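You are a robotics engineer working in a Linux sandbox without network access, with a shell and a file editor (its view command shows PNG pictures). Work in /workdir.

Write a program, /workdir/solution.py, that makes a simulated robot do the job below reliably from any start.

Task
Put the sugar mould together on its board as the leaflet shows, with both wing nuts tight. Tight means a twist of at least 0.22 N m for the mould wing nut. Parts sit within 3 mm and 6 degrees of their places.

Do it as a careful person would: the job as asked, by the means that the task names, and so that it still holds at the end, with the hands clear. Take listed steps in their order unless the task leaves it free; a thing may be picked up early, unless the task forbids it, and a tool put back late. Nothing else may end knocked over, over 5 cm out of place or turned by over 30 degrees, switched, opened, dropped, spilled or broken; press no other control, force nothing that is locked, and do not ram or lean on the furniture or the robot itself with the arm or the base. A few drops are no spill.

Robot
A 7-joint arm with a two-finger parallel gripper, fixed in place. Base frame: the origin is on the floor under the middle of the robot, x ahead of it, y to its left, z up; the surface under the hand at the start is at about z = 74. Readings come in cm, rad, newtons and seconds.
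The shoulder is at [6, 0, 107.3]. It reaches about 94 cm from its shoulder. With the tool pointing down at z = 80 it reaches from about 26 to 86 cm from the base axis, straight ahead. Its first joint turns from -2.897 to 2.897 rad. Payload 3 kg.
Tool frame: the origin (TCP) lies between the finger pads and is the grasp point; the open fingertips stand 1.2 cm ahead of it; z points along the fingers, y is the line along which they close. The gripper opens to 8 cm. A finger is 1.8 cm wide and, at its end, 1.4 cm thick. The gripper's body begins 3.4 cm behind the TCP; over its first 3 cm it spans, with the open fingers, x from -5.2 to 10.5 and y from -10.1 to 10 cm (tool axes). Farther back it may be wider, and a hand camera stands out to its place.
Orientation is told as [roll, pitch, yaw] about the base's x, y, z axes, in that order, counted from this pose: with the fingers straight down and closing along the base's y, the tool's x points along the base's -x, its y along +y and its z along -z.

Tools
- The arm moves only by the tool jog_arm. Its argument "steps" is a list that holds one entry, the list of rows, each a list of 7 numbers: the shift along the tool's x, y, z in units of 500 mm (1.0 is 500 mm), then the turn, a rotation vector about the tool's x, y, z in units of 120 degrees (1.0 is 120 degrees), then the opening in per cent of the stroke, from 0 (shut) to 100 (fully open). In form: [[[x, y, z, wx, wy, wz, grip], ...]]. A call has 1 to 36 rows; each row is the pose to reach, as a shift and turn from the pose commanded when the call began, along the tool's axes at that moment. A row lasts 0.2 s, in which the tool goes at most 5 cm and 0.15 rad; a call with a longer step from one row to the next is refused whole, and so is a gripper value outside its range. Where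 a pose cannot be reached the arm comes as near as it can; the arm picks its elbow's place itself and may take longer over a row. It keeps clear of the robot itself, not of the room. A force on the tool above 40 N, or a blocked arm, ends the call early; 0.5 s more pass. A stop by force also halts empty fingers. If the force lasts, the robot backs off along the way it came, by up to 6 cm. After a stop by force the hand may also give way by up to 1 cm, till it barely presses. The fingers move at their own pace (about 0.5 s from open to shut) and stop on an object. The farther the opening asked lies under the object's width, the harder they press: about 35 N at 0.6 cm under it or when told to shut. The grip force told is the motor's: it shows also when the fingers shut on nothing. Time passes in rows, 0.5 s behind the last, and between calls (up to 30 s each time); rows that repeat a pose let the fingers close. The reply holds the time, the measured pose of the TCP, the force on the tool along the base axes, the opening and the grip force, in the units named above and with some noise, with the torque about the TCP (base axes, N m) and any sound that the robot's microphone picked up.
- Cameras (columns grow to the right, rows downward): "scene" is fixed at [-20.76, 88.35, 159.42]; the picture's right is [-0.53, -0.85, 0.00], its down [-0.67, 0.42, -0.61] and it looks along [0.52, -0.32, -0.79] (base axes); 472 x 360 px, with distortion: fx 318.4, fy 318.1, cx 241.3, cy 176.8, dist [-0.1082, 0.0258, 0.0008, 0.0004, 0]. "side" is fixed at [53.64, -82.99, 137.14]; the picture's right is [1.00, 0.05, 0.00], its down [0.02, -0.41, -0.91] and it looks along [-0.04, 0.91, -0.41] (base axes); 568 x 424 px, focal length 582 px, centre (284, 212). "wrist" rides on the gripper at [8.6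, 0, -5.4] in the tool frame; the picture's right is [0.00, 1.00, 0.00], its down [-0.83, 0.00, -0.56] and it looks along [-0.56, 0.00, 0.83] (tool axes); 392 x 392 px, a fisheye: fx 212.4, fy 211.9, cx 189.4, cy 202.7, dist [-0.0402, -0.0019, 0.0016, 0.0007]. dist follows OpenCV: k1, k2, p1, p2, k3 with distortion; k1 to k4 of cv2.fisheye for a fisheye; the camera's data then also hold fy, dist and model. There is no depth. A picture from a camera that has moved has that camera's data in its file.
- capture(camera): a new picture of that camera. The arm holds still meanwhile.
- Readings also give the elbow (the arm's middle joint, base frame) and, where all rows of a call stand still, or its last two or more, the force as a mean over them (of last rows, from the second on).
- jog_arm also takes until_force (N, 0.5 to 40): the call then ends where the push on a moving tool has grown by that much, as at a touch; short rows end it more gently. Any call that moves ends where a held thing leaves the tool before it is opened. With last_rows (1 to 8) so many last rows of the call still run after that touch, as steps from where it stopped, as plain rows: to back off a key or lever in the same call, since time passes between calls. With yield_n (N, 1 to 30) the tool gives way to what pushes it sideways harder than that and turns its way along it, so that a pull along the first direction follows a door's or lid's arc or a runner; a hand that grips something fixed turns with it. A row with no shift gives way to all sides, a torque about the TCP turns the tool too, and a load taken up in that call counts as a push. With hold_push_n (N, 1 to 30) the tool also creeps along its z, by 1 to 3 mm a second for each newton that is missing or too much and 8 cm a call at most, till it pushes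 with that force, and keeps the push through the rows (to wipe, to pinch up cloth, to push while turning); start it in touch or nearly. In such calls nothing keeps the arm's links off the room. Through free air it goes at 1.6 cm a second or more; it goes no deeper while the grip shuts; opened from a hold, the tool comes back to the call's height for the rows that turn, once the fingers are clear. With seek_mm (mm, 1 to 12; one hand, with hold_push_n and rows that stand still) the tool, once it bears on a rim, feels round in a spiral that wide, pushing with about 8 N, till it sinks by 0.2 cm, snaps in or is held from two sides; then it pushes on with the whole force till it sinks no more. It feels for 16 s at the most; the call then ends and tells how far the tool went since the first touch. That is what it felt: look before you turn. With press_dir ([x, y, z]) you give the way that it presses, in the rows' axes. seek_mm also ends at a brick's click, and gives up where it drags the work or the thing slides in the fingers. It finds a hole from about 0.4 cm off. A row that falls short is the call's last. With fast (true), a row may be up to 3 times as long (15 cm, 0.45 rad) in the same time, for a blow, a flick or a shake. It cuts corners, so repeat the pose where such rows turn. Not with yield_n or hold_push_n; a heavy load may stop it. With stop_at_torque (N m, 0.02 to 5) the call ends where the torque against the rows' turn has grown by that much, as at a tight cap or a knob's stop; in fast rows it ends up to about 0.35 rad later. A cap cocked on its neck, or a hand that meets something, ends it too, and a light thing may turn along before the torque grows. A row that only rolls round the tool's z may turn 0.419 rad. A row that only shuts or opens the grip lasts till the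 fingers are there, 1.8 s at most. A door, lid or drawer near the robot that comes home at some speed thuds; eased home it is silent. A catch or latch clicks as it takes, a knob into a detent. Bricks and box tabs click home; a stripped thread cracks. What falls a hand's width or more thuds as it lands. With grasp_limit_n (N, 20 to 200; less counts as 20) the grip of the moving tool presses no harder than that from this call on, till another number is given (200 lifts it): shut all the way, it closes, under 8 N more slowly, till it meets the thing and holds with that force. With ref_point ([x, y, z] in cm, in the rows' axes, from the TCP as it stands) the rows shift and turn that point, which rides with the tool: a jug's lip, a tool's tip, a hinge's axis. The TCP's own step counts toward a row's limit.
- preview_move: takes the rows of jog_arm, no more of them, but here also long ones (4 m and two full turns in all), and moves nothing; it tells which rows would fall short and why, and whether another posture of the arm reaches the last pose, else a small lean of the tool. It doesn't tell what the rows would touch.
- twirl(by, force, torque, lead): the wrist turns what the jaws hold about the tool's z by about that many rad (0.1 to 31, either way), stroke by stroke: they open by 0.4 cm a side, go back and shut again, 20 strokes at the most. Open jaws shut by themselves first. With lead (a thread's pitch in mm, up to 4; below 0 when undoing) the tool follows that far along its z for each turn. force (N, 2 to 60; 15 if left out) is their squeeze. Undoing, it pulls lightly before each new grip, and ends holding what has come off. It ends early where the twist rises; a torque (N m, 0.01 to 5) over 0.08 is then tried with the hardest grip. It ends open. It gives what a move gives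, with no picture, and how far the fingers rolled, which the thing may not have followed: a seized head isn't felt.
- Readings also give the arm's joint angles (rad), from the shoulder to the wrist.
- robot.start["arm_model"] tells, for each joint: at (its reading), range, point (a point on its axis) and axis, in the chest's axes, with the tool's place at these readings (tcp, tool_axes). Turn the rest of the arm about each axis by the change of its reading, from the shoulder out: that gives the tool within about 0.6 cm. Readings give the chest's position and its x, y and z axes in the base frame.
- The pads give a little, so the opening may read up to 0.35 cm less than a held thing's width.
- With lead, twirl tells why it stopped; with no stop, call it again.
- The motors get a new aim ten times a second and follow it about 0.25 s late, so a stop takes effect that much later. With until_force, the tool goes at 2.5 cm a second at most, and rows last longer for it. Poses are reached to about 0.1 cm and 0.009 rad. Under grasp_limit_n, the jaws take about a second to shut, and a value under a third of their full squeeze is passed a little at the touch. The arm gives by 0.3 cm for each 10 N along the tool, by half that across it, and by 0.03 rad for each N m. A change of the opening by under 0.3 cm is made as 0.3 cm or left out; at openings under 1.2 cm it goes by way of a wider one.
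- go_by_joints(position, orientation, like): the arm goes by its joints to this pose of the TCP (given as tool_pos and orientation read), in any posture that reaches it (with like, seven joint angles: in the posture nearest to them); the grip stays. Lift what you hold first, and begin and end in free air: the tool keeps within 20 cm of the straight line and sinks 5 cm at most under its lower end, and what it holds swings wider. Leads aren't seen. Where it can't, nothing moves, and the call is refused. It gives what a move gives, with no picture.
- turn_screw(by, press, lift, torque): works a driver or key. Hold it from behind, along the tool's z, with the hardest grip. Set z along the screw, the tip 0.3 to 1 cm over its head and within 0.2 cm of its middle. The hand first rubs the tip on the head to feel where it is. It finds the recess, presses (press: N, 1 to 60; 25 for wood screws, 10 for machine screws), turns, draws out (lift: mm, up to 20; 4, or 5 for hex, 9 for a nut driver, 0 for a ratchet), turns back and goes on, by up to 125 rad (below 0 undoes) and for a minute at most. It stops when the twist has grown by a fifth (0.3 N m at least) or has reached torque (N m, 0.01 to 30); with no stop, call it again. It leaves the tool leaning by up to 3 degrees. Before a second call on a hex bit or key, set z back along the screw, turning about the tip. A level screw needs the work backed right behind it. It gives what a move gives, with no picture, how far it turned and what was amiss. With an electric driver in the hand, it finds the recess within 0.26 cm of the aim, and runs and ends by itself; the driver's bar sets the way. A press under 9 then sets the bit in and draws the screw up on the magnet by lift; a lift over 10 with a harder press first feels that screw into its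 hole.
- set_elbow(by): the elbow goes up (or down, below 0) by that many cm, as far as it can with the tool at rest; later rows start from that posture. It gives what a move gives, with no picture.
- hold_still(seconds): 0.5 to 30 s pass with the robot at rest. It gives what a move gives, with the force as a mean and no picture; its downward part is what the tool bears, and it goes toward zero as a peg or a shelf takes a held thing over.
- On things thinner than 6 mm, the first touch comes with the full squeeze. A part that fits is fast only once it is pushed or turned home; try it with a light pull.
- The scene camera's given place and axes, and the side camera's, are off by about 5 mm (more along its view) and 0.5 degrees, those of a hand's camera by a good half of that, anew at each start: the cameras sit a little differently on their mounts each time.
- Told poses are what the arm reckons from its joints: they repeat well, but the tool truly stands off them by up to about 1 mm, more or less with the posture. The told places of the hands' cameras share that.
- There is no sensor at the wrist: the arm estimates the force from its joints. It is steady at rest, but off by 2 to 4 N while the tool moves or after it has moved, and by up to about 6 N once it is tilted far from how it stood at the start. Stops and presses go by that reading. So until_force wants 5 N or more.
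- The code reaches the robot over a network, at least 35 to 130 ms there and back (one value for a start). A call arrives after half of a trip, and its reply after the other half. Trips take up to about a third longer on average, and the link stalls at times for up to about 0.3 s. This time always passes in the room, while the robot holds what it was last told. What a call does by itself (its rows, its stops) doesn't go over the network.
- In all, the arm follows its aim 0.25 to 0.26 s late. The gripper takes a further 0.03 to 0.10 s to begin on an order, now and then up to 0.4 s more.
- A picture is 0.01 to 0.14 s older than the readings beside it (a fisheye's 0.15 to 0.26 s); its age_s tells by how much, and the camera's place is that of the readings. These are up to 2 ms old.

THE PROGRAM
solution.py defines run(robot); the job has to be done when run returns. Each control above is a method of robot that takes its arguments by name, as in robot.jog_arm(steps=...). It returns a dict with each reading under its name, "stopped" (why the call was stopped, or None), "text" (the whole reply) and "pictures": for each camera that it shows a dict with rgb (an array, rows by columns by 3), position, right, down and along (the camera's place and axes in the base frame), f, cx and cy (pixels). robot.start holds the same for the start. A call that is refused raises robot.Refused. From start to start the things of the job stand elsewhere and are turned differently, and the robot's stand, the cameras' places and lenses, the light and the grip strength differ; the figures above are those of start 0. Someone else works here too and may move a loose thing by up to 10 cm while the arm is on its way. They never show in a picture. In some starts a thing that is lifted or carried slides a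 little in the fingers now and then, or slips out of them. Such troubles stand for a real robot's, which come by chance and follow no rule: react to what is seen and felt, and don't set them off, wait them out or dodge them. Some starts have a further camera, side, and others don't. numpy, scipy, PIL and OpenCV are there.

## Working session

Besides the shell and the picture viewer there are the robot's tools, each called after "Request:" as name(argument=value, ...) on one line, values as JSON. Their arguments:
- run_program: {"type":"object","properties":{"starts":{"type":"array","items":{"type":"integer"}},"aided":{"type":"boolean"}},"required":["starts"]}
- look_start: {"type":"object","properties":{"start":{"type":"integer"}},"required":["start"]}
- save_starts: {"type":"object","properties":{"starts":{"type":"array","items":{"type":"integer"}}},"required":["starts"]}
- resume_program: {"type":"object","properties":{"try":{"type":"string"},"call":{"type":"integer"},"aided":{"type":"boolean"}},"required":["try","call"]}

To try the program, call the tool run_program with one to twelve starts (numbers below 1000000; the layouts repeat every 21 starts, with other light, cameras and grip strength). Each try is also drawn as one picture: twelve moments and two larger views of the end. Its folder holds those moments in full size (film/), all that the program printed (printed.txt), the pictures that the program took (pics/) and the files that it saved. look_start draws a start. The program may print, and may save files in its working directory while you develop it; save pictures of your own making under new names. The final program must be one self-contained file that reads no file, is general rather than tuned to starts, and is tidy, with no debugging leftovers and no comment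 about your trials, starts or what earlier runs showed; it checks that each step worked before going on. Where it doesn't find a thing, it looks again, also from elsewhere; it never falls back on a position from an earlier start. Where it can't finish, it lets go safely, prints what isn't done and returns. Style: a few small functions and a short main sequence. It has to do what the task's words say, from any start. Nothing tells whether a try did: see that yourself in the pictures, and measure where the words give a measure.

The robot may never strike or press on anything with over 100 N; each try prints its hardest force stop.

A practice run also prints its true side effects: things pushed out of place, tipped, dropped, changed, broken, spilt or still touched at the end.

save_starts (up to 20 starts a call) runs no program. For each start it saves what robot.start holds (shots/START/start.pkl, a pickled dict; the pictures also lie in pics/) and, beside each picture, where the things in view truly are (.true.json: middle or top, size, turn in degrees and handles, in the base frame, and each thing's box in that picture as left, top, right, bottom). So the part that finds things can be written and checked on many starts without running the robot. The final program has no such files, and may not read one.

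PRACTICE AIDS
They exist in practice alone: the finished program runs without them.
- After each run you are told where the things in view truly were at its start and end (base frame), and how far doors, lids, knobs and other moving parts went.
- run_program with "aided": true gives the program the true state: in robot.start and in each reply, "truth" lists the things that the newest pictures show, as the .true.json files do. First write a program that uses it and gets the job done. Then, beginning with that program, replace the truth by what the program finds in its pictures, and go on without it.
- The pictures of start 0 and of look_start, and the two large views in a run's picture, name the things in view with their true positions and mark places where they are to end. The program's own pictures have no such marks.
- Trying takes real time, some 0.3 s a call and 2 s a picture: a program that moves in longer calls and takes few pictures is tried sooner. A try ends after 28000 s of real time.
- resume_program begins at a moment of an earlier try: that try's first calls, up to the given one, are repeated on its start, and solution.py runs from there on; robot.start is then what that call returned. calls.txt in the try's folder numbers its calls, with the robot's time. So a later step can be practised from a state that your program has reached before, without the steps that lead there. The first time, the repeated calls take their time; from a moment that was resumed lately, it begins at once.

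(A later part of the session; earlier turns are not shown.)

```bash
cd /workdir; cat src/p8_act.py
```

```text
# ---------------------------------------------------------------- handling parts

GRIPPED = (0.06, 0.04, 0.02, 0.006, 0.002, 0.006)       # how far a part may lie off the pose that the grip gave it
POSTURE = (0.15, 0.15, 0.06, 0.002, 0.002, 0.005)       # how far the mould may seem to shift with the arm's posture


def lower(arm, *poses, force=9):
    """Comes down through the poses, the last bit very gently. False if something was in the way."""
    *_, before, end = arm.tool, *poses
    way = gap(end, before)
    nearly = end @ nudge(way * min(1, 0.9 / (norm(way[:3]) + 1e-6)))
    return arm.follow(line([arm.tool, *poses[:-1], nearly], 0.4) + line([nearly, end], 0.13) + [end], until_force=force)


def sight_closely(view, bench, part):
    """Where the view has a loose part, or None if it isn't about where it was."""
    kind, was = part.kind, part.pose
    others = [(p.kind.shape, p.pose) for p in bench.loose if p is not part] + [(bench.mould(), bench.board)]
    guesses, slack = part.settlings(), np.array(kind.slack)
    if not kind.round and stands(was):
        slack[3:5] = 0.02
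    elif not kind.round:
        guesses += [was @ shift(x) for along in np.arange(1.5, 10, 1.5) for x in both(along)]
    reaches = (0.8, 0.4, 0.15, 0.06) if was[2, 3] < TABLE + 5 else (0.3, 0.15, 0.06)
    T, share = search(kind.shape, guesses, 0.65, [view], slack, reaches, others, GROUND, LEVEL)
    enough = 0.3 if kind.round and hue(Part(kind, T), [view], others) > 0.4 else 0.45
    return T if share > enough and norm(gap(was, T)[:3]) < 1.3 else None


def approach(arm, bench, part, grip):
    """Waits over the part and looks at it from close by. False if it lies so differently that the grip won't do.

    A part that is not seen from there is trusted only once a new survey has found it in the same place.
    """
    was, arm.grip = part.pose, grip.opening
    travel(arm, was @ grip.wait, bench.obstacles())
    T = sight_closely(arm.look(), bench, part)
    if T is not None:
        part.pose = T
    elif all(norm(was[:3, 3] - place) > 0.7 for place in bench.doubted):
        bench.doubted.append(was[:3, 3])
        raise Mishap("the %s is no longer where it was" % part.kind.name)
    moved = gap(was, part.pose)
    return norm(moved[:3]) < 0.6 and norm(moved[3:]) < 0.15


def take(arm, bench, part, grip):
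    """Comes down on the part, grips and lifts it. A nut is kept away from the cells, where no finger could reach it."""
    kind, tool = part.kind, part.pose @ grip.come
    scoops = apply(tool, hand(grip.opening)[0].corners)[:, 2].min() < TABLE + 0.15
    lower(arm, part.pose @ grip.wait @ nudge(0.2 * gap(grip.wait, grip.come)), raised(tool, -0.45 * scoops))
    trace("reached", (arm.tool - tool)[:3, 3], arm.reply["contact_force"])
    if norm((arm.tool - tool)[:3, 3]) > 0.4:
        raise Mishap("the fingers met something beside the %s" % kind.name)
    arm.set_grip(0)
    if abs(arm.opening + 0.1 - grip.width) > 0.45:
        raise Mishap("the fingers missed the %s" % kind.name)
    view = arm.look()
    hold = grip.hold @ nudge(gap(tool, arm.tool) * (1, 0, 1, 0, 1, 0))
    T, _ = fit(kind.shape, arm.tool @ inv(hold), [view], kind.slide if kind.round else GRIPPED, (0.2, 0.1, 0.05))
    bench.loose.remove(part)
    arm.held, arm.origin = Part(kind, inv(arm.tool) @ T), T
    aside = shift(*bench.way_off(T[:3, 3]) * (kind is NUTS)) @ arm.tool
    arm.move(raised(arm.tool, 2), raised(aside, 2.5), raised(aside, HOVER), step=1.0)
    if arm.reply["stopped"]:
        raise Mishap("the %s did not come up" % kind.name)


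def check_hold(arm):
    """Looks how the part lies in the fingers, for it may have slid. Gives the view."""
    view, held = arm.look(), arm.held
    kind, T = held.kind, view.tool @ held.pose
    if arm.opening < 0.3:
        raise Mishap("the %s slipped out of the fingers" % kind.name)
    scatter = np.random.default_rng(0).normal(0, 1.5, (10 if kind.round else 4, 6))
    guesses = [T] + [T @ nudge(six * kind.slide) for six in scatter]
    slid, slid_share = search(kind.shape, guesses, 0.55, [view], kind.slide, (0.5, 0.3, 0.3, 0.15, 0.06, 0.04))
    firm, share = fit(kind.shape, T, [view], GRIPPED, (0.2, 0.1, 0.05))
    held.pose = inv(view.tool) @ (slid if kind.round or slid_share > share + 0.12 else firm)
    return view


def locate_mould(view, bench, part):
    """Where this view has the board; the part (base frame) may hide some of it."""
    board, share = fit(bench.mould(), bench.board, [view], POSTURE, (0.3, 0.15, 0.06, 0.04), [(part.kind.shape, part.pose)])
    if share < 0.25:
        raise Mishap("the board is no longer where it was")
    return board


def feel_in(arm, width=3):
    """Presses lightly and feels round till the held part sinks."""
    down = arm.tool[:3, :3].T @ (0, 0, -1)
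    arm.follow([arm.tool] * 2, hold_push_n=8, seek_mm=width, press_dir=down.tolist())


def line_up(arm, bench, seat, height):
    """Brings the held part to this height over its seat (board's frame). Gives the seat as seen from there."""
    held = arm.held
    for _ in range(4):
        view = check_hold(arm)
        seen = locate_mould(view, bench, Part(held.kind, arm.tool @ held.pose)) @ seat
        goal, foot = raised(seen, height) @ inv(held.pose), apply(held.pose @ inv(seen), Part(held.kind, seen).foot)
        miss = apply(goal, foot) - apply(arm.tool, foot)
        if norm(miss[:2]) < 0.05 and abs(miss[2]) < 0.5 and norm(gap(goal, arm.tool)[3:]) < 0.012:
            break
        arm.settle(goal, foot)
    return seen


def sink(arm, bench, seat, stop, next_stop):
    """Lines the held part up at one stop and lowers it to the next. If it sticks or strays it is lifted again: False."""
    held, kind = arm.held, arm.held.kind
    goal = raised(line_up(arm, bench, seat, stop), next_stop)

    def off():
        return (arm.tool @ held.pose - goal)[:3, 3]

    lower(arm, raised(arm.tool, -off()[2] - 0.15 * (next_stop == kind.stops[-1])))
    trace("down", off()[2], gap(goal, arm.tool @ held.pose))
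    for enough in {PEGS: (), NUTS: (0.06, 0.25, 0.25)}.get(kind, (0.25,) * 3):
        if off()[2] > enough:
            feel_in(arm)
            check_hold(arm)
            trace("felt", off()[2], gap(goal, arm.tool @ held.pose))
    if off()[2] > 0.3 or (kind is NUTS and norm(off()[:2]) > 0.5):
        arm.move(raised(arm.tool, kind.stops[0] - next_stop - off()[2]), step=0.5)
        return False
    return True


def set_in(arm, bench, seat):
    """Lowers the held part into its seat (board's frame).

    A peg that misses its hole is tried again to either side, in the direction that the camera judges worst.
    """
    held, stops = arm.held, arm.held.kind.stops
    travel(arm, bench.board @ raised(seat, stops[0] + 2) @ inv(held.pose), bench.obstacles())
    across = unit(np.cross((inv(bench.board) @ arm.tool)[:3, 1], (0, 0, 1)))
    for aside in (0, 0.35, -0.35) if held.kind is PEGS else [0]:
        if all(sink(arm, bench, shift(*aside * across) @ seat, *pair) for pair in zip(stops, stops[1:])):
            return
    raise Mishap("the %s would not go in" % held.kind.name)


def let_go(arm, opening):
    """Opens the fingers and draws them off, first the way they point."""
    arm.set_grip(opening)
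    arm.held, off = None, arm.tool @ shift(z=-2.5)
    arm.move(off, raised(off, HOVER - 2.5), step=0.8)


def set_down(arm, bench, place, opening):
    """Lays the held part down at this pose. A thin part that is to stand on its end goes into a notch of the mould."""
    held = arm.held
    if held.kind.thin and stands(place):
        set_in(arm, bench, inv(bench.board) @ place)
    else:
        travel(arm, raised(place, 2) @ inv(held.pose), bench.obstacles())
        check_hold(arm)
        arm.settle(raised(place, 1) @ inv(held.pose), held.pose[:3, 3])
        lower(arm, raised(arm.tool, -1.12), force=7)
    bench.loose.append(Part(held.kind, shift(*(arm.tool @ held.pose - place)[:2, 3]) @ place))
    let_go(arm, opening)


def slide(arm, part, touch, goal):
    """Feels for the part's top, or for the table behind it, with the shut fingers and slides the part to the goal."""
    tool, way = part.pose @ touch.come, (goal - part.pose)[:3, 3]
    on_top = apply(tool, hand(0)[0].corners)[:, 2].min() > part.foot[2] + 0.5
    if lower(arm, raised(tool, 0.6), force=7):
        arm.move(raised(tool, -1.0), step=0.13, until_force=7)
    start = raised(arm.tool, -0.2 if on_top else 0.3)
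    arm.move(start, step=0.1)
    arm.move(shift(*way) @ start, step=0.4, until_force=20)
    trace("slid", on_top, arm.reply["contact_force"], (arm.tool - tool)[:3, 3], way)
    clear = shift(*-0.5 * unit(way)) @ raised(arm.tool, 0.5)
    arm.move(clear, raised(clear, HOVER), step=1.0)
    part.pose = goal


def press_home(arm, bench, top):
    """Pushes down on this point (board's frame) with the shut fingers. Gives how far above it they were stopped."""
    top, arm.grip = apply(bench.board, top), 0.0
    tool = flat(*top[:2], bearing(top), top[2] + 1.2) @ FINGERS_DOWN
    travel(arm, raised(tool, 4.5), bench.obstacles())
    lower(arm, raised(tool, -0.25), force=25)
    proud = arm.tool[2, 3] - tool[2, 3]
    arm.move(raised(tool, 4))
    return proud


def inspect(view, bench, kind, guesses, spread):
    """Finds a part in the mould. Gives the board's pose, the part's in the board's frame, and the share of edges seen."""
    board = locate_mould(view, bench, Part(kind, bench.board @ guesses[0]))
    T, share = search(kind.shape, board @ guesses, 0.5, [view], spread, (0.3, 0.15, 0.06, 0.04), [(bench.mould(), board)])
    return board, inv(board) @ T, share


def sits(arm, bench, part, press):
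    """Whether the part (board's frame) sits in its seat, after it has been pressed home if that is asked."""
    kind = part.kind
    proud = press_home(arm, bench, apply(part.pose, (4 * (kind is not PEGS), 0, kind.shape.high[2]))) if press else 0
    view = arm.look()
    board, T, share = inspect(view, bench, kind, [part.pose], (0.1, 0.1, 0.05, 0.01, 0.005, 0.01 * (kind is not PEGS)))
    coloured = hue(Part(kind, board @ T), [view], [(bench.mould(), board)])
    trace("seat", gap(part.pose, T), proud, coloured, share)
    return proud < 0.25 and norm(gap(part.pose, T)[:3]) < 0.3 and (coloured > 0.4 if kind is PEGS else share > 0.5)
```

```bash
cd /workdir; cat src/p0_head.py src/p4_arm.py src/p6_bench.py src/p7_job.py
```

```text
"""Assembles the sugar mould: rails, pegs, end blocks, slats, combs, clamp bars, wing nuts.

Lengths are in cm and angles in rad. A pose is a 4 x 4 matrix in the base frame.
"""
import contextlib
import copy
import functools
import itertools
from dataclasses import dataclass, field

import cv2
import numpy as np
from numpy.linalg import inv, norm
from scipy import ndimage
from scipy.spatial import ConvexHull, cKDTree
from scipy.spatial.transform import Rotation

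PI = np.pi
TABLE = 74.0
SHOULDER = np.array([6.0, 0.0, 107.3])
LEVEL = np.eye(3)
FINGERS_DOWN = np.diag([-1.0, 1.0, -1.0, 1.0])


# ---------------------------------------------------------------- poses

def pose(place=(0, 0, 0), axes=LEVEL):
    T = np.eye(4)
    T[:3, :3], T[:3, 3] = axes, place
    return T


def shift(x=0.0, y=0.0, z=0.0):
    return pose((x, y, z))


def turn(axis, angle):
    return pose(axes=Rotation.from_euler(axis, angle).as_matrix())


def nudge(six):
    """The pose given by a shift and a rotation vector."""
    return pose(six[:3], cv2.Rodrigues(np.array(six[3:], float))[0])


def gap(A, B):
    """The shift and rotation vector that lead from pose A to pose B, in A's axes."""
    D = inv(A) @ B
    return np.r_[D[:3, 3], Rotation.from_matrix(D[:3, :3]).as_rotvec()]


def apply(T, points):
    return np.asarray(points) @ T[:3, :3].T + T[:3, 3]


def flat(x, y, yaw=0.0, z=TABLE):
    return shift(x, y, z) @ turn("z", yaw)


def raised(T, by):
    return shift(z=by) @ T


def spun(T, angle, spot=(0, 0, 0)):
    """The pose T, turned about the upright through a spot given in its own frame."""
    return shift(*apply(T, spot)) @ turn("z", angle) @ shift(*-apply(T, spot)) @ T


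def tipped(T, turning, foot):
    """The pose T, turned by a rotation vector about the point foot."""
    return nudge(np.r_[foot, turning]) @ shift(*-foot) @ T


def stands(T):
    """Whether a wooden part at this pose stands on its end."""
    return abs(T[2, 0]) > 0.9


def wrap(angle):
    return (angle + PI) % (2 * PI) - PI


def unit(v):
    return v / (norm(v, axis=-1, keepdims=True) + 1e-12)


def bearing(point):
    return np.arctan2(point[..., 1] - SHOULDER[1], point[..., 0] - SHOULDER[0])


def heading_of(T):
    """Where the pose's x axis points, seen from above."""
    return np.arctan2(T[1, 0], T[0, 0])


def line(poses, step):
    """Poses that lead in even steps from the first pose through the others."""
    path = []
    for A, B in zip(poses, poses[1:]):
        way = gap(A, B)
        n = int(max(norm(way[:3]) / step, norm(way[3:]) / 0.12)) + 1
        path += [A @ nudge(way * (i + 1) / n) for i in range(n)]
    return path


# ---------------------------------------------------------------- the arm

class Joints:
    """The arm's kinematics, for many postures at once."""

    def __init__(self, start):
        model, chest = start["arm_model"], pose(start["chest position"], np.transpose(start["chest axes"]))
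        self.at, self.tool = np.array(model["at"]), chest @ pose(model["tcp"], np.transpose(model["tool_axes"]))
        self.low, self.high = np.transpose(model["range"])
        self.points, self.axes = apply(chest, model["point"]), unit(np.array(model["axis"]) @ chest[:3, :3].T)

    def forward(self, q):
        """The tool's pose, a point on each joint's axis, and the axes."""
        T, points, axes = np.tile(np.eye(4), (len(q), 1, 1)), [], []
        for angle, point, axis in zip((q - self.at).T, self.points, self.axes):
            points.append(T[:, :3, :3] @ point + T[:, :3, 3])
            axes.append(T[:, :3, :3] @ axis)
            step = np.tile(np.eye(4), (len(q), 1, 1))
            step[:, :3, :3] = Rotation.from_rotvec(np.outer(angle, axis)).as_matrix()
            step[:, :3, 3] = point - step[:, :3, :3] @ point
            T = T @ step
        return T @ self.tool, np.stack(points, 1), np.stack(axes, 1)

    def inverse(self, tools, seeds=None):
        """Elbow-up postures for these tool poses, and how far each keeps from the arm's limits (below 0: none)."""
        tools = np.array(tools)
        if seeds is None:
            azimuth = bearing(tools[:, :3, 3])
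            heading = np.arctan2(tools[:, 1, 1] - tools[:, 1, 0], tools[:, 0, 1] - tools[:, 0, 0]) - PI / 4
            middle = (self.low[6] + self.high[6]) / 2
            seeds = np.tile([0, 0.3, 0, 1.8, 0, 1.1, 0], (len(tools), 1))
            seeds[:, 0], seeds[:, 6] = azimuth, middle + wrap(azimuth - heading - middle)
        q, ease = np.array(seeds), np.array([1, 1, 0.1, 1, 1, 1, 1])
        for _ in range(30):
            T, points, axes = self.forward(q)
            twist = Rotation.from_matrix(tools[:, :3, :3] @ T[:, :3, :3].transpose(0, 2, 1)).as_rotvec()
            miss = np.c_[tools[:, :3, 3] - T[:, :3, 3], 20 * twist]
            J = np.dstack([np.cross(axes, T[:, None, :3, 3] - points), 20 * axes]) * ease[:, None]
            step = (J @ np.linalg.solve(J.transpose(0, 2, 1) @ J + np.eye(6), miss[..., None]))[..., 0] * ease
            q = np.clip(q + step / np.maximum(1, abs(step).max(1, keepdims=True) / 0.4), self.low, self.high)
        margin = np.minimum(q - self.low, self.high - q)
        margin[:, 3] = np.minimum(margin[:, 3], q[:, 3] - 0.47)
        return q, np.where(norm(miss, axis=1) < 0.1, margin.min(1), -1.0)


class Arm:
    """Moves the robot and keeps what it last told."""

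    def __init__(self, robot):
        self.robot, self.mount, self.bias, self.grip = robot, np.eye(4), np.zeros(3), 8.0
        self.held = None                    # the part in the fingers, in the tool's frame
        self.origin = None                  # where it was taken from
        self.note(robot.start)
        self.joints = Joints(robot.start)

    def note(self, reply):
        self.reply, self.opening, self.q = reply, reply["gripper_width"], np.array(reply["joint angles"])
        self.tool = shift(*reply["tool_pos"] + self.bias) @ turn("xyz", reply["orientation"]) @ FINGERS_DOWN
        return not reply["stopped"] and "out of reach" not in reply["text"]

    def follow(self, path, **options):
        """Goes through the poses, one to a row. False if the arm was stopped or fell short."""
        for first in range(0, len(path), 36):
            steps = [gap(self.tool, T) for T in path[first:first + 36]]
            rows = [[*s[:3] / 50, *s[3:] / np.radians(120), self.grip / 0.08] for s in steps]
            if not self.note(self.robot.jog_arm(steps=[np.array(rows).tolist()], **options)):
                return False
        return True

    def move(self, *poses, step=2.5, **options):
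        """Goes in straight lines through the poses and comes to rest."""
        return self.follow(line([self.tool, *poses], step) + [poses[-1]], **options)

    def swing(self, postures, end):
        """Goes by the joints through the postures to the end pose, in stages as short as it takes."""
        T, half = end @ FINGERS_DOWN, len(postures) // 2
        if abs(postures[-1] - postures[0]).max() < 1.8:
            with contextlib.suppress(self.robot.Refused):
                return self.note(self.robot.go_by_joints(
                    position=(T[:3, 3] - self.bias).tolist(), like=postures[-1].tolist(),
                    orientation=Rotation.from_matrix(T[:3, :3]).as_euler("xyz").tolist()))
        if half < 2:
            return self.move(end)
        return self.swing(postures[:half + 1], self.joints.forward(postures)[0][half]) and self.swing(postures[half:], end)

    def roll(self, angle, step=0.4, **options):
        """Turns about the tool's z."""
        turns = np.linspace(0, angle, int(abs(angle) / step) + 2)[1:]
        return self.follow([self.tool @ turn("z", a) for a in turns], **options)

        self.grip = opening
        return self.follow([self.tool] * 4)

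    def settle(self, goal, spot):
        """Brings a spot (tool frame) close to where the goal has it: the motors take their aim in coarse steps."""
        self.move(goal, step=1.0)
        for slack in np.linspace(0.02, 0.06, 9):
            miss = apply(goal, spot) - apply(self.tool, spot)
            yaw = Rotation.from_matrix(goal[:3, :3] @ self.tool[:3, :3].T).as_rotvec()[2]
            if norm(miss[:2]) < slack and abs(yaw) < 0.005:
                break
            self.move(shift(*miss) @ spun(self.tool, yaw * (abs(yaw) >= 0.005), spot))

    def look(self):
        """Takes a picture. Its camera's pose also tells the tool's more exactly than the readings do."""
        view = View(self.robot.capture(camera="wrist")["pictures"]["wrist"], self.opening, self.mount)
        self.tool, self.bias = view.tool, self.bias + (view.tool - self.tool)[:3, 3]
        return view


# ---------------------------------------------------------------- what is known of the table

def off_board(chart):
    return (abs(chart.x) > 17.5) | (abs(chart.y) > 11)


class Bench:
    def __init__(self):
        self.board = None                   # its pose
        self.seated = []                    # parts in the mould, in the board's frame
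        self.loose = []                     # parts on the table
        self.others = np.empty((0, 3))      # points on the leaflet, the racks and the peg stand
        self.spots = np.empty((0, 3))       # points on the bare table, away from its edges
        self.doubted = []                   # places at which a close look did not find a part
        self.surveys = 0

    def mould(self):
        return functools.reduce(lambda shape, p: shape.joined(p.kind.shape, p.pose), self.seated, BOARD)

    def obstacles(self, *but):
        mould = np.vstack([BOARD.cloud, STUDS.cloud] + [p.cloud for p in self.seated])
        return np.vstack([apply(self.board, mould), self.others, ROBOT_FOOT] + [p.cloud for p in self.loose if p not in but])

    def way_off(self, point):
        """The shift that leads from this point past the nearer end of the board; none if it lies beside the board."""
        x, y, _ = apply(inv(self.board), point)
        return self.board[:3, 0] * np.sign(x) * (22 - abs(x)) * (abs(x) < 17 and abs(y) < 10.5)

    def free_spots(self, count):
        """Some spots, apart from each other, with room around them and in easy reach."""
        edges = ConvexHull(self.spots[:, :2]).equations
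        inland = -(self.spots[:, :2] @ edges[:, :2].T + edges[:, 2]).max(1)
        gaps = np.minimum(cKDTree(self.obstacles()[:, :2]).query(self.spots[:, :2])[0], inland + 4)
        merit, spots = gaps.clip(0, 11) - 0.2 * abs(norm(self.spots[:, :2] - SHOULDER[:2], axis=1) - 55), []
        for _ in range(count):
            spots.append(self.spots[merit.argmax()])
            merit[norm(self.spots - spots[-1], axis=1) < 12] -= 100
        return spots

    def places_at(self, spot, part, rests):
        """The poses in which the part has room to rest at this spot."""
        shape, obstacles, table = part.kind.shape, self.obstacles(part), cKDTree(self.spots[:, :2])
        poses = [flat(*spot[:2], bearing(spot) + n * PI / 4, self.board[2, 3]) @ shape.resting(rest)
                 for rest in rests for n in range(8)]
        return [T for T in poses if table.query(apply(T, shape.corners)[:, :2])[0].max() < 2.5
                and shape.distance(apply(inv(T), obstacles)).min() > 2]

    def places(self, part):
        """Sets of poses in which the part can be laid down anew, as it lies or, from its end, upright.

        A nut goes on a clamp bar: on the table it would roll till one wing tip is out of reach.
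        """
        kind, bars = part.kind, [self.board @ p.pose for p in self.seated if p.kind is BARS]
        if kind is NUTS and bars:
            rests = [NUT.resting(roll @ turn("z", PI * (part.pose[2, 1] < 0))) for roll in ROLLS[1:]]
            return [[bar @ flat(x, 0, yaw, BAR.high[2]) @ rest
                     for bar, x, yaw, rest in itertools.product(bars, both(4.9), both(PI / 2), rests)]]
        rest = turn("z", -np.arctan2(part.pose[1, 2], part.pose[0, 2])) @ part.pose if kind.round else SIDES[-top_side(part)]
        return [self.places_at(spot, part, [rest]) for spot in self.free_spots(4)]

    def end_places(self, part):
        """Sets of poses in which a wooden part can stand on its end. A thin one needs the notch of an empty seat."""
        kind = part.kind
        if not kind.thin:
            return [self.places_at(spot, part, [turn("y", a) for a in both(PI / 2)]) for spot in self.free_spots(4)]
        rests = [kind.shape.resting(turn("yz", a)) for a in itertools.product(both(PI / 2), (0, PI))]
        return [[self.board @ seat @ shift(x) @ rest for x in both(kind.shape.high[0] - 1.4) for rest in rests]
                for seat in self.vacant(kind)]

    def claim(self, kind, seat):
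        """Takes a loose part that lies in this seat already off the list. Gives it, in the board's frame, or None."""
        for part in self.loose:
            off = inv(self.board @ seat) @ part.pose
            along = 1 if kind.round else abs(off[0, 0]) if kind.turns == 2 else off[0, 0]
            if part.kind is kind and norm(off[:2, 3]) < 0.3 and off[2, 3] < kind.stops[-1] + 0.3 and min(along, off[2, 2]) > 0.99:
                self.loose.remove(part)
                return Part(kind, seat @ flat(0, 0, heading_of(off), off[2, 3]) if kind is NUTS else seat)

    def vacant(self, kind):
        return kind.seats[sum(p.kind is kind for p in self.seated):]

    def sightings(self, chart, kind, fallen):
        """Where loose parts of this kind may be: (credit, pose, askew). Fallen ones may lie any way up, and on things."""
        count, in_rack, table = len(self.vacant(kind)), 0.2 * kind.thin, chart.free & off_board(chart)
        for score, T in sight_parts(chart, table, kind, kind.rests[0], in_rack, count + 2):
            yield 0.25 + score / 2, T, False
        yield from [(0.5, T, False) for p in self.loose if p.kind is kind and p.pose[2, 3] > TABLE + 5 for T in p.settlings()]
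        if fallen:
            alike = np.vstack([p.cloud for p in self.seated if p.kind.colour == kind.colour] + [np.full(3, 999)])
            free = chart.free & (cKDTree(alike[:, :2]).query(np.dstack([chart.x, chart.y]), distance_upper_bound=1)[0] > 0.7)
            for rest, level in itertools.product(kind.rests, (0, 1.2, DECK, 5.2, 6.6)[:3 + 2 * bool(self.seated)]):
                for score, T in sight_parts(chart, free if level >= DECK else table, kind, rest, level, count + 1):
                    yield 0.15 * (level == 0) + score / 2, T, level > 0
            yield from [(0.2, self.board @ raised(kind.seats[-count], h), False) for h in {0, kind.stops[-1]}]

    def candidates(self, chart, kind, lost):
        """The sightings that a fit bears out, as (merit, part). A lost part has likely not turned much."""
        fallen, mould = bool(lost) and lost.kind is kind, [(self.mould(), self.board)]
        for credit, T, askew in self.sightings(chart, kind, fallen):
            T, share = pin_down(kind, T, chart.views, mould * fallen, askew)
            if share > 0.3 and hue(Part(kind, T), near(chart.views, T), mould * fallen) > 0.3:
                yield share + credit - (0.01 * norm(gap(lost.pose, T)[3:]) if fallen else 0), Part(kind, T)

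    def take_stock(self, views, lost=None):
        """Finds the loose parts and whatever else stands on the table. lost is a part, as last seen, that may have fallen."""
        chart = Chart(views, self.board, (-66, 66), (-23, 40))
        leaflet = find_leaflet(chart)
        on_leaflet = apply(inv(leaflet), chart.cells(0))
        chart.free = (abs(on_leaflet[..., 0]) > 22) | (on_leaflet[..., 1] < -1)
        found = [c for kind in KINDS if self.vacant(kind) for c in self.candidates(chart, kind, lost)]
        fixed, self.loose = [Part(p.kind, self.board @ p.pose) for p in self.seated], []
        for _, part in sorted(found, key=lambda c: -c[0]):
            if sum(p.kind is part.kind for p in self.loose) < len(self.vacant(part.kind)):
                self.loose += [part] * (not any(part.overlaps(p) for p in fixed + self.loose))
        pale = chart.paint(["pale", "deck"], 1.4) * chart.free * off_board(chart) * (chart.y > -20)
        racks = chart.cells(1.4)[::3, ::3][ndimage.binary_opening(pale > 0.5, iterations=2)[::3, ::3]]
        stand = chart.match(pale, PEG_STAND, shift(), 1)[0][1]
        bare = ndimage.binary_closing(chart.paint(["table"], 0)[::5, ::5] > 0.5, iterations=3)
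        self.spots = chart.cells(0)[::5, ::5][ndimage.binary_erosion(bare, iterations=4)]
        self.others = np.vstack([apply(leaflet, LEAFLET.cloud), racks, apply(stand, PEG_STAND.cloud)])


# ---------------------------------------------------------------- getting about

class Mishap(Exception):
    """A step did not work out."""


def clearance(arm, postures, obstacles):
    """How far the hand and its load keep from things in these postures."""
    tools, points, _ = arm.joints.forward(postures)
    opening, load = round(max(arm.opening, arm.grip), 1), arm.held
    space = min(min(room(T, opening, obstacles, wrist, TABLE + 3)) for T, wrist in zip(tools, points[:, 5]))
    for T in tools @ load.pose if load else []:
        close = obstacles[norm(obstacles - T[:3, 3], axis=1) < 20]
        space = min(space, load.kind.shape.distance(apply(inv(T), close)).min(initial=9),
                    apply(T, load.kind.shape.corners)[:, 2].min() - TABLE - 3)
    return space


def travel(arm, goal, obstacles=np.empty((0, 3))):
    """Brings the tool to the goal: up, across by the joints, and down, by the lowest way that is clear."""
    ways = []
    for height in TABLE + np.array([12, 16, 21, 27, 34, 42, 50]):
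        start, end = lifted(arm.tool, height), lifted(goal, height)
        (first,), margin_first = arm.joints.inverse([start], [arm.q])
        (last,), margin_last = arm.joints.inverse([end])
        postures = np.linspace(first, last, int((abs(last - first) * (3, 3, 3, 2, 1, 1, 1)).max() / 0.12) + 2)
        space = min(clearance(arm, postures, obstacles), 2.5) - 10 * (min(margin_first, margin_last) < 0.05)
        ways.append((space, start, postures, end))
        if space == 2.5:
            break
    _, start, postures, end = max(ways, key=lambda w: w[0])
    arm.move(start)
    if arm.reply["stopped"] or not (arm.swing(postures, end) and arm.move(goal, goal)):
        raise Mishap("the arm was stopped on its way")


def camera_at(place, heading, pitch):
    """The tool pose that puts the wrist camera at this place, drawn into easy reach."""
    out = place[:2] - SHOULDER[:2]
    spot = SHOULDER[:2] + unit(out) * np.clip(norm(out), 30, 68)
    return flat(*spot, heading, place[2]) @ turn("y", -pitch) @ FINGERS_DOWN @ shift(-8.6, 0, 5.4)


# ---------------------------------------------------------------- looking round

def sight_board(views, rejected):
    """The likeliest place of the board in the views, with its y axis pointing away from the robot."""
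    chart = Chart(views, flat(*SHOULDER[:2]), (-81, 81), (-81, 81), 0.6)
    wood = chart.paint(["deck", "pale", "brown"], DECK) - chart.paint(["table"], DECK)
    for _, T in chart.match(wood, BOARD, shift(), 8, rim=3):
        if 30 < norm(T[:2, 3] - SHOULDER[:2]) < 75 and all(norm(T[:3, 3] - U[:3, 3]) > 8 for U in rejected):
            return T if T[:2, 1] @ (T[:2, 3] - SHOULDER[:2]) > 0 else T @ turn("z", PI)
    raise Mishap("the board was not found")


def find_board(arm):
    """Finds the board and, from pictures taken all round it, how the wrist camera truly sits on the hand."""
    pictures, rejected = arm.robot.start["pictures"], []
    overviews = [View(pictures["scene"]), View(pictures["wrist"], arm.opening)]
    for _ in range(5):
        board = sight_board(overviews, rejected)
        travel(arm, camera_at(board[:3, 3] + (0, 0, 40), bearing(board[:3, 3]), -0.35))
        overviews.append(arm.look())
        board = sight_board(overviews, rejected)
        board, share = fit(BOARD, board, overviews[-1:], (1, 1, 0.5, 0.01, 0.01, 0.05), (2, 1, 0.5, 0.2), ground=["table"])
        if share < 0.45:
            rejected.append(board)
            continue
        views = []
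        for x, heading, pitch in ((0, -1.57, 0), (9, 0, 0), (0, 0, 0.55), (-9, 0, 0), (0, 1.57, 0), (0, 3, 0), (0, 3, 0.45)):
            spot = apply(board, (x, 0, 18))
            travel(arm, flat(*spot[:2], bearing(spot) + heading, spot[2]) @ turn("y", pitch) @ FINGERS_DOWN)
            views.append(arm.look())
        board = flat(*board[:2, 3], heading_of(board))
        board, share = fit(BOARD, board, views, (1, 1, 0.1, 0.002, 0.002, 0.05), (2, 1, 0.5, 0.3, 0.15, 0.06, 0.06),
                           ground=["table"], mount_spread=(0.3, 0.3, 0.3, 0.01, 0.01, 0.01))
        if share > 0.8:
            arm.mount = views[0].mount
            return board
    raise Mishap("the board was not found")


def follow_board(bench, views):
    """Finds the board again if it has been shifted."""
    for guess in (lambda: bench.board, lambda: sight_board(views, [])):
        T = flat(*guess()[:2, 3], heading_of(guess()), bench.board[2, 3])
        T, share = fit(bench.mould(), T, near(views, T), (1, 1, 0, 0, 0, 0.05), (1.0, 0.5, 0.2, 0.08), ground=["table"])
        if share > 0.45:
            bench.board = T if norm(gap(bench.board, T) * (1, 1, 1, 0, 0, 15)) > 0.2 else bench.board
            return


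def survey(arm, bench, lost=None):
    """Looks the whole table over from above, each time from other places, and from close by where a part was lost."""
    aside, views = (0, 7, -7)[bench.surveys % 3], []
    stations = [(x + aside, 18, 34, 0) for x in range(-46, 47, 23)] + [(x + aside, -10, 31, -0.26) for x in range(46, -47, -23)]
    if lost:
        x, y, _ = apply(inv(bench.board), lost.pose[:3, 3])
        stations = [(x + dx, min(y + dy, 12), 24, -0.15) for dx, dy in ((-8, -5), (0, 3), (8, -5))] + stations
    lowest = max([p.cloud[:, 2].max() for p in bench.loose], default=TABLE) - TABLE + 14
    arm.grip, bench.surveys = 8.0, bench.surveys + 1
    for x, y, z, pitch in stations:
        place = apply(bench.board, (x, y, max(z, lowest)))
        with contextlib.suppress(Mishap):
            travel(arm, camera_at(place, heading_of(bench.board) + PI / 2, pitch), bench.obstacles())
        views.append(arm.look())
    follow_board(bench, views)
    bench.take_stock(views, lost)
    trace("stock", bench, lost)
```

```bash
cd /workdir; cat src/p5_plan.py; sed -n 415,480p runs/062_start128/log.txt | cut -c1-200
```

```text
# ---------------------------------------------------------------- planning

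HOVER = 5.5


@dataclass(eq=False)
class Grip:
    """A way to take a part. The poses are the tool's, in the part's frame: as it waits, comes, and then holds."""
    cost: float
    width: float
    opening: float
    wait: np.ndarray
    come: np.ndarray
    hold: np.ndarray


def release(kind, width):
    """How far the fingers open to let go of a part in the mould."""
    return round(width + (1.8 if kind.round else 0.8), 1)


def grips_on_wood(part, quarters, most_lean):
    """Across two faces, from the part's top or from a side so many quarter turns round from it.

    Pitch and lean are for parts that lie far out, close in or hemmed in. A hand that leans far stays short of a thin
    part, which the farther finger then tips toward the other.
    """
    kind, (length, half, top) = part.kind, part.kind.shape.high
    offsets = {RAILS: (0, 2.1, 4.2, 6.3, 8.4, 10.5), BLOCKS: (0, 3.9, 5.0), SLATS: (0, 1.0, 4.0, 4.9),
               COMBS: (2.1, 6.3, 10.3), BARS: (0, 2.5, 5.0)}[kind]
    deep = 0.6 if kind is BARS else top / 2
    section = shift(z=top - deep) @ turn("x", quarters * PI / 2)
    half, deep = (deep, half) if quarters % 2 else (half, deep)
    leans = [lean for lean in (0, 0.16, 0.32, 0.48, 0.53) if lean <= most_lean]
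    pitches = np.arange(-2, 5 if stands(part.pose) else 4) * 0.2
    for x, end, pitch, lean in itertools.product(mirrored(offsets), (0, PI), pitches, mirrored(leans)):
        height = max(deep - 0.3 + 0.5 * abs(pitch), 1.15 * np.cos(pitch) + abs(np.sin(pitch)) + 0.15 - deep)
        over, short = section @ turn("z", end) @ shift(x, 0, height), 2.4 * lean * (half < 0.5 and abs(lean) > 0.2)
        hold, leaning = over @ turn("y", -pitch) @ FINGERS_DOWN, turn("yx", (-pitch, lean)) @ FINGERS_DOWN
        come, above = (over @ shift(0, -short, abs(lean - 0.2 * short) + up) @ leaning for up in (0, HOVER))
        wait = come @ shift(z=-HOVER) if stands(part.pose) else above
        near_end = apply(inv(hold) @ over, (-length - x, 0, deep - height))
        unseen = kind is not RAILS and near_end[0] - 8.6 > 0.25 * (near_end[2] + 5.4)
        cost = (0.15 if kind is RAILS else 0.3) * abs(x) + 2 * abs(pitch) + 10 * abs(lean) + 3 * unseen
        for play in (1.5, 0.8):
            yield Grip(cost + 0.4 / play, 2 * half, round(2 * half + play + abs(2 * lean + short / 2), 1), wait, come, hold)


def round_grip(part, cost, middle, width, opening, heading, slant, lean=0.0):
    """A grip at this point on a peg's or nut's axis, as deep as the table allows."""
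    axis, opening, by_tips = part.pose[:3, 2], round(opening, 1), part.kind is NUTS and width > 4
    across = unit(np.cross(axis, (0, 0, 1)))
    if by_tips:
        across = part.pose[:3, 0] * (1 if part.pose[:3, 0] @ across > 0 else -1)
    frame = pose(apply(part.pose, (0, 0, middle)), np.c_[-axis, across, np.cross(across, axis)])
    tool = frame @ turn("z", heading) @ turn("x", lean) @ turn("y", -slant) @ FINGERS_DOWN
    tool, steep = tool @ shift(np.clip(tool[2, 0], -0.45, 0.45)), max(-tool[2, 2], 0.01)
    floor = part.pose[2, 3] - 0.9 if TABLE + 2 < part.pose[2, 3] < TABLE + 6.5 else TABLE
    back = max(0.2, (floor + 0.3 * steep - apply(tool, hand(opening)[0].corners)[:, 2].min()) / steep)
    tool, up = tool @ shift(z=-back), unit((0, 0, 1) - tool[2, 1] * tool[:3, 1])
    cost += 100 * (steep < 0.6 or back > (0.95 if by_tips else 1.05))
    return Grip(cost, width, opening, *inv(part.pose) @ [shift(*HOVER * up) @ tool, tool, tool])


def grips_to_upend(part):
    """A peg by its head, a nut by its wing tips; the fingers slant toward the end that has to go down.

    The camera judges a nut poorly if it looks along the nut's axis.
    """
    middle, width, skews = (0.8, 1.8, [0]) if part.kind is PEGS else (1.65, 4.1, both(FACET))
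    for slant, end, skew, play in itertools.product((0, 0.15, 0.3, 0.45, 0.58, 0.7, 1.1, 1.5), (0, PI), skews, (1.5, 0.8)):
        cost = 2 * max(0, 0.7 - slant) + 0.4 / play + 4 * (part.kind is NUTS and end == 0 and slant < 1)
        yield round_grip(part, cost, middle, width, width + play, end + skew, slant * np.cos(end))


def grips_to_fetch(part):
    """Any grip that serves to carry a lying peg or nut: (cost, point on its axis, width, span to clear, heading)."""
    holds = ([(0, 0.8, 1.8, 1.8, 0), (0.7, -1.4, 0.9, 0.9, 0), (1.0, -2.9, 0.9, 0.9, 0)] if part.kind is PEGS else
             [(0, 1.65, 4.1, 4.1, skew) for skew in both(FACET)] + [(1.0, 0.7, 1.45, 2.8, PI / 2)])
    for (cost, middle, width, span, heading), end, slant, lean, play in itertools.product(
            holds, (0, PI), np.arange(-2, 5) * 0.18, (0, -0.15, 0.15), (1.4, 0.7)):
        if not lean or span < 3:
            extra = 2 * abs(slant) + 10 * abs(lean) + 0.4 / play
            yield round_grip(part, cost + extra, middle, width, span + play, heading + end, slant, lean)


def fingertips_at(place, heading, pitch):
    """The tool pose that brings the lower end of the fingers to this place."""
    return flat(*place[:2], heading, place[2]) @ turn("y", -pitch) @ FINGERS_DOWN @ shift(-0.85 * np.sign(pitch), 0, -1.15)


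def grips_to_scoop(part):
    """A lying peg by its ends, or a nut by its wing tips, with the fingertips on the table."""
    axis, middle, width, skews = (2, -1.4, 6.0, [0]) if part.kind is PEGS else (0, 1.65, 4.0, both(FACET))
    (x, y, z), heading = apply(part.pose, (0, 0, middle)), np.arctan2(*part.pose[1::-1, axis])
    for end, skew, pitch, play in itertools.product(both(PI / 2), skews, np.arange(-2, 5) * 0.18, (1.4, 0.7)):
        tool = raised(fingertips_at((x, y, TABLE), heading + end + skew, pitch), 0.1 + 0.15 * abs(pitch))
        cost = 0.5 + 2 * abs(pitch) + 0.4 / play + 100 * (z > TABLE + 1.2)
        yield Grip(cost, width, width + play, *inv(part.pose) @ [raised(tool, HOVER), tool, tool])


def touches(part, way):
    """Ways to drive the part this way with the shut fingers: from behind or, less surely, by pressing on its top."""
    cloud = part.cloud
    top = cloud[cloud[:, 2] > cloud[:, 2].max() - 0.2].mean(0)
    for n, pitch in itertools.product(range(12), (0, 0.3, 0.5, 0.7)):
        on_top, behind = (fingertips_at(place, np.arctan2(way[1], way[0]) + n * PI / 6, pitch)
                          for place in (top, part.foot + (0, 0, 0.35)))
        while hand(0)[0].distance(apply(inv(behind), cloud)).min() < 0.4:
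            behind = shift(*-0.2 * way) @ behind
        for cost, tool in [(4, on_top)] + [(0, behind)] * (n % 3 == 0):
            yield Grip(cost + 3 * pitch, 0, 0, *inv(part.pose) @ [raised(tool, HOVER), tool, tool])


def top_side(part):
    """How many quarter turns about its length a wooden part has fallen over."""
    if part.kind.round or stands(part.pose):
        return 0
    return max(range(4), key=lambda n: (part.pose @ turn("x", n * PI / 2))[2, 2])


def grips_to_fit(part):
    """The grips with which the part can go straight into the mould."""
    if part.kind.round:
        return grips_to_upend(part)
    return [] if top_side(part) else grips_on_wood(part, 0, 0.2 if part.kind.thin else 0.5)


def grips_to_move(part):
    """The grips with which the part can be carried. One that stands in a notch would jam if it were twisted."""
    if part.kind.round:
        return [*grips_to_fetch(part), *grips_to_scoop(part)]
    return grips_to_fit(part) if stands(part.pose) else grips_on_wood(part, top_side(part), 0.6)


def room(tool, opening, obstacles, wrist, floor=TABLE):
    """How far the fingers, and how far the hand and wrist, keep from things and from the floor."""
    obstacles = obstacles[norm(obstacles - tool[:3, 3], axis=1) < 40]
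    close = apply(inv(tool), obstacles[norm(obstacles - tool[:3, 3], axis=1) < 32])
    fingers, body = (min(shape.distance(points).min(initial=9), apply(tool, shape.corners)[:, 2].min() - floor)
                     for shape, points in zip(hand(opening), (close[norm(close, axis=1) < 9], close)))
    return fingers, min(body, min(norm(obstacles - wrist, axis=1).min(initial=20), wrist[2] - TABLE) - 7)


def lifted(T, height):
    """The pose T, raised to this height and so far drawn into reach."""
    out, rise = T[:2, 3] - SHOULDER[:2], max(0, height - T[2, 3])
    return shift(*unit(out) * np.clip(np.clip(norm(out), 36, 72) - norm(out), -rise / 2, rise / 2), rise) @ T


def effort(joints, tools, openings, obstacles, waits=None):
    """The cost of working at each of these tool poses, and of getting there; infinite where it can't be done."""
    q, margin = joints.inverse(tools)
    for higher in (raised(tools, 5) if waits is None else waits, [lifted(T, T[2, 3] + 14) for T in tools]):
        margin = np.minimum(margin, joints.inverse(higher, q)[1])
    wrists, costs = joints.forward(q)[1][:, 5], np.full(len(q), np.inf)
    for i in np.flatnonzero(margin > 0.03):
        fingers, body = room(tools[i], openings[i], obstacles, wrists[i])
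        space = min(5 * fingers, body)
        if space > 0.3:
            costs[i] = 0.15 / margin[i] + 0.7 / min(space, 2)
    return costs


def choose(joints, part, grips, goals, obstacles, limit, surcharges=0):
    """The best way, at a cost under the limit, to take the part and bring it to one of the goals: (cost, grip, goal)."""
    grips, best, surcharges = sorted(grips, key=lambda g: g.cost), (limit, None, None), np.zeros(len(goals)) + surcharges
    while grips and grips[0].cost + surcharges.min(initial=limit) + 1 < best[0]:
        batch, grips = grips[:24], grips[24:]
        taking = effort(joints, part.pose @ [g.come for g in batch], [g.opening for g in batch], obstacles,
                        part.pose @ [g.wait for g in batch])
        ways = [(g.cost + t + s, g, goal) for g, t in zip(batch, taking) for goal, s in zip(goals, surcharges)
                if g.cost + t + s + 0.5 < best[0]]
        if ways:
            setting = effort(joints, np.array([goal @ g.hold for _, g, goal in ways]),
                             [release(part.kind, g.width) for _, g, _ in ways], obstacles)
            best = min([best] + [(c + s, g, goal) for (c, g, goal), s in zip(ways, setting)], key=lambda w: w[0])
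    return best


def direct_move(joints, bench, parts, goals, limit):
    """The best way to bring one of the parts straight to one of the goals: (part, grip, goal) or None."""
    ways = [(*choose(joints, part, grips_to_fit(part), goals, bench.obstacles(part), limit), part) for part in parts]
    _, grip, goal, part = min(ways, key=lambda w: w[0])
    return grip and (part, grip, goal)


def relay_move(joints, bench, parts, goals, limit):
    """A way to lay one of the parts down anew, or stand a fallen one on its end, so that it can go on to a goal."""
    for part in parts:
        obstacles, fallen = bench.obstacles(part), top_side(part)
        for places in bench.end_places(part) if fallen else bench.places(part):
            laid = [Part(part.kind, T) for T in places]
            onward = [choose(joints, p, grips_to_fit(p), goals, obstacles, 9 if fallen else 5) for p in laid]
            surcharges = [cost - 1.5 if grip else np.inf for cost, grip, _ in onward]
            _, grip, goal = choose(joints, part, grips_to_move(part), places, obstacles, limit, surcharges)
            if grip:
                return part, grip, goal


def clearing_move(joints, bench, part):
    """Any way to lay the part down anew or, if it is hemmed in, to take away its nearest neighbour."""
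    gaps = {other: cKDTree(other.cloud).query(part.cloud)[0].min() for other in bench.loose}
    for other in sorted(gaps, key=gaps.get):
        for places in bench.places(other) if gaps[other] < 4 else []:
            _, grip, goal = choose(joints, other, grips_to_move(other), places, bench.obstacles(other), 16)
            if grip:
                return other, grip, goal


def slide_move(joints, bench, part):
    """The best way to slide a hemmed-in or far-off part to where it can be gripped."""
    obstacles, table = bench.obstacles(part), cKDTree(bench.spots[:, :2])

    def space(T):
        return part.kind.shape.distance(apply(inv(T), obstacles)).min()

    def toil(touch, T):
        return touch.cost + effort(joints, (T @ touch.hold)[None], [0], obstacles)[0]

    ways, least = [(np.inf, None)], min(space(part.pose) - 0.1, 0.5)
    directions = 12 if part.kind.round else 2 if part.kind.thin and not top_side(part) else 4
    for angle in heading_of(part.pose) + np.arange(directions) * 2 * PI / directions:
        way = np.array([np.cos(angle), np.sin(angle), 0])
        options = list(touches(part, way))
        costs = effort(joints, part.pose @ [t.hold for t in options], [0] * len(options), obstacles)
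        touch = options[np.argmin(costs + [t.cost for t in options])]
        for distance in range(16):
            slid = Part(part.kind, shift(*distance * way) @ part.pose)
            if space(slid.pose) < least or np.isinf(toil(touch, slid.pose)):
                break
            if distance in (3, 6, 10, 15) and table.query(slid.pose[:2, 3])[0] < 8:
                cost = choose(joints, slid, grips_to_move(slid), [lifted(slid.pose, TABLE + 20)], obstacles, 10)[0]
                ways.append((cost + touch.cost + 0.1 * distance - 0.3 * min(space(slid.pose), 4), (part, touch, slid.pose)))
    return min(ways, key=lambda w: w[0])[1]


def plan(joints, bench, kind, seat):
    """The next move toward filling the seat: (part, grip, goal, whether the goal is the seat)."""
    goals = [bench.board @ raised(seat, kind.stops[-1]) @ turn("z", 2 * PI * i / kind.turns) for i in range(kind.turns)]
    parts = [part for part in bench.loose if part.kind is kind]
    if not parts:
        raise Mishap("no %s was found" % kind.name)
    for limit in (6, 16):
        if move := direct_move(joints, bench, parts, goals, limit):
            return *move, True
        if move := relay_move(joints, bench, parts, goals, limit):
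            return *move, False
    for free, part in itertools.product((clearing_move, slide_move), parts):
        if move := free(joints, bench, part):
            return *move, False
    raise Mishap("no way was found to take the %s" % kind.name)
    tight 5.90 [0.14, -0.12, 0.6] 2.44 -0.28
    tight 6.10 [-0.01, -0.17, 0.6] 2.48 -0.22
    tight 20.80 [0.06, -0.04, 0.69] 2.47 -0.17
    #157 locate_mould MOULD 0.64 [ 0.15 -0.04 -0.02] [0 0 1]
    #157 inspect NUT 0.55 [-0.    0.    0.06] [  0   0 107]
    nut 0.06 0.55
wing nut cost 0.6 t 1286.8 RELAY w 4.1 5.5 [0.01 0.89 1.69] [ 0.04 -0.98  0.17] call 794
    #158 approach NUT 0.73 [-0.01  0.   -0.1 ] [  4 -31 -13]
    reached [ 0.09 -0.03  0.08] [1.1, -1.0, 1.2]
    #159 take NUT 0.76 [-0.04  0.09 -0.  ] [ 29 -13 -28]
    #160 check_hold NUT 0.78 [-0.    0.02  0.01] [-41  23 -11]
    #160 check_hold NUT 0.65 [-0.01  0.01 -0.  ] [-1  0  0]
wing nut cost 0.3 t 1341.9 direct w 4.1 5.6 [-0.05  0.44  1.44] [-0.16 -0.76 -0.62] call 812
    #161 approach NUT 0.78 [ 0.09  0.03 -0.03] [-1  0 -2]
    reached [ 0.05 -0.03 -0.01] [-2.1, -0.5, 1.0]
    #162 take NUT 0.64 [ 0.05 -0.16  0.05] [-20 -19 -17]
    #163 check_hold NUT 0.78 [ 0.06 -0.07 -0.  ] [-11  -2 -27]
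    #163 check_hold NUT 0.78 [ 0.05 -0.   -0.  ] [0 0 0]
    #163 locate_mould MOULD 0.56 [0.07 0.   0.02] [0 0 4]
    #164 check_hold NUT 0.76 [ 0.02 -0.05  0.  ] [  4  -9 -22]
    #164 check_hold NUT 0.71 [-0. -0. -0.] [0 0 0]
    #164 locate_mould MOULD 0.51 [ 0.07 -0.    0.01] [-1 -2  4]
    #165 check_hold NUT 0.74 [ 0.01 -0.03  0.  ] [ 1 -5  1]
    #165 check_hold NUT 0.76 [-0.   -0.01 -0.  ] [0 0 0]
    #165 locate_mould MOULD 0.54 [0.07 0.02 0.04] [-1 -1  3]
    !! t=1388.8 stopped in row 10: the force on the tool changed by as much as was ask [] [1.2, -1.6, 2.0] 3.96
    down 0.10 [-0.04  0.05  0.1   1.72 -5.13  0.08]
    !! t=1395.8 stopped in row 2: it sank and bears again, or is held from two sides;  ['the tool went since the first touch: [-0.6, -0.1, -0.77]'] [-0.5, 0.5, 1.9] 3.36
    #166 check_hold NUT 0.18 [-0.09  0.01  0.07] [-11  -8  -1]
    #166 check_hold NUT 0.33 [0.05 0.05 0.03] [ 5 15 -7]
    #166 check_hold NUT 0.18 [ 0. -0. -0.] [ 4 -1  1]
    #166 check_hold NUT 0.36 [0.08 0.01 0.12] [ -6   4 -13]
    #166 check_hold NUT 0.27 [0.01 0.01 0.01] [ 12 -12   5]
    #166 check_hold NUT 0.20 [ 0.03  0.01 -0.02] [-18   2  -1]
    #166 check_hold NUT 0.34 [-0.1  -0.01 -0.01] [-16 -32   6]
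    #166 check_hold NUT 0.19 [-0.01 -0.04 -0.05] [-6  7  0]
    #166 check_hold NUT 0.59 [ 0.05  0.01 -0.03] [-47  32   0]
    #166 check_hold NUT 0.16 [-0. -0. -0.] [0 0 0]
    felt -0.69 [   0.79   -0.04   -0.69 -116.11  148.37  170.82]
MISHAP the wing nut would not go in 1397.7 [51.73 -1.86 83.95] 3.36 call 844
    #168 check_hold NUT 0.31 [ 0.01  0.   -0.  ] [-14  -8  -1]
    #168 check_hold NUT 0.25 [-0.   -0.01 -0.  ] [  0 -13   2]
    #168 check_hold NUT 0.31 [-0.01 -0.02 -0.05] [14 10  1]
    #168 check_hold NUT 0.38 [-0.01  0.    0.  ] [ 2 31  1]
    #168 check_hold NUT 0.37 [ 0.   -0.    0.03] [ 4 13 -1]
    #168 check_hold NUT 0.29 [ 0.    0.01 -0.01] [-4  5 -2]
    #168 check_hold NUT 0.39 [0.04 0.01 0.01] [-6 21 -4]
    #168 check_hold NUT 0.44 [0.07 0.02 0.07] [-2 23 -8]
    #168 check_hold NUT 0.32 [-0.04  0.03  0.01] [  7 -10   2]
    #168 check_hold NUT 0.20 [ 0.03 -0.02 -0.01] [ 3  7 -1]
    #168 check_hold NUT 0.29 [0.05 0.05 0.08] [-32  25  -3]
    #168 check_hold NUT 0.31 [-0.  0. -0.] [0 0 0]
    !! t=1411.9 stopped in row 4: the force on the tool changed by as much as was aske [] [-1.2, 0.8, 0.7] 3.36
MISHAP no wing nut was found 1471.0 [45.52 59.55 97.69] 7.96 call 907
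    stock wing nut [-9.92  5.02  3.65] up [-0.   -0.01  1.  ]
MISHAP no way was found to take the wing nut 1555.7 [48.49 57.96 97.74] 7.96 call 962
    stock wing nut [-9.76  3.69  6.21] up [ 0.05  0.85 -0.53]
MISHAP no way was found to take the wing nut 1643.2 [48.37 51.02 97.72] 7.96 call 1017
    stock wing nut [-9.98  3.4   6.03] up [0.03 1.   0.01]
MISHAP no way was found to take the wing nut 1733.2 [45.61 59.68 97.72] 7.96 call 1072
    stock wing nut [-10.05   3.5    6.03] up [ 0.01  1.   -0.  ]
MISHAP no way was found to take the wing nut 1817.8 [48.47 57.88 97.64] 7.96 call 1127
    stock wing nut [-10.16   3.93   5.93] up [-0.25  0.8  -0.54]
MISHAP no way was found to take the wing nut 1908.1 [48.5  51.12 97.64] 7.96 call 1182
    stock wing nut [-10.18   3.44   5.73] up [ 0.01  1.   -0.04]
wing nut cost 4.0 t 1998.4 SLIDE w 0 0 [0.01 1.93 0.55] [-0.01 -1.    0.04] call 1237
```

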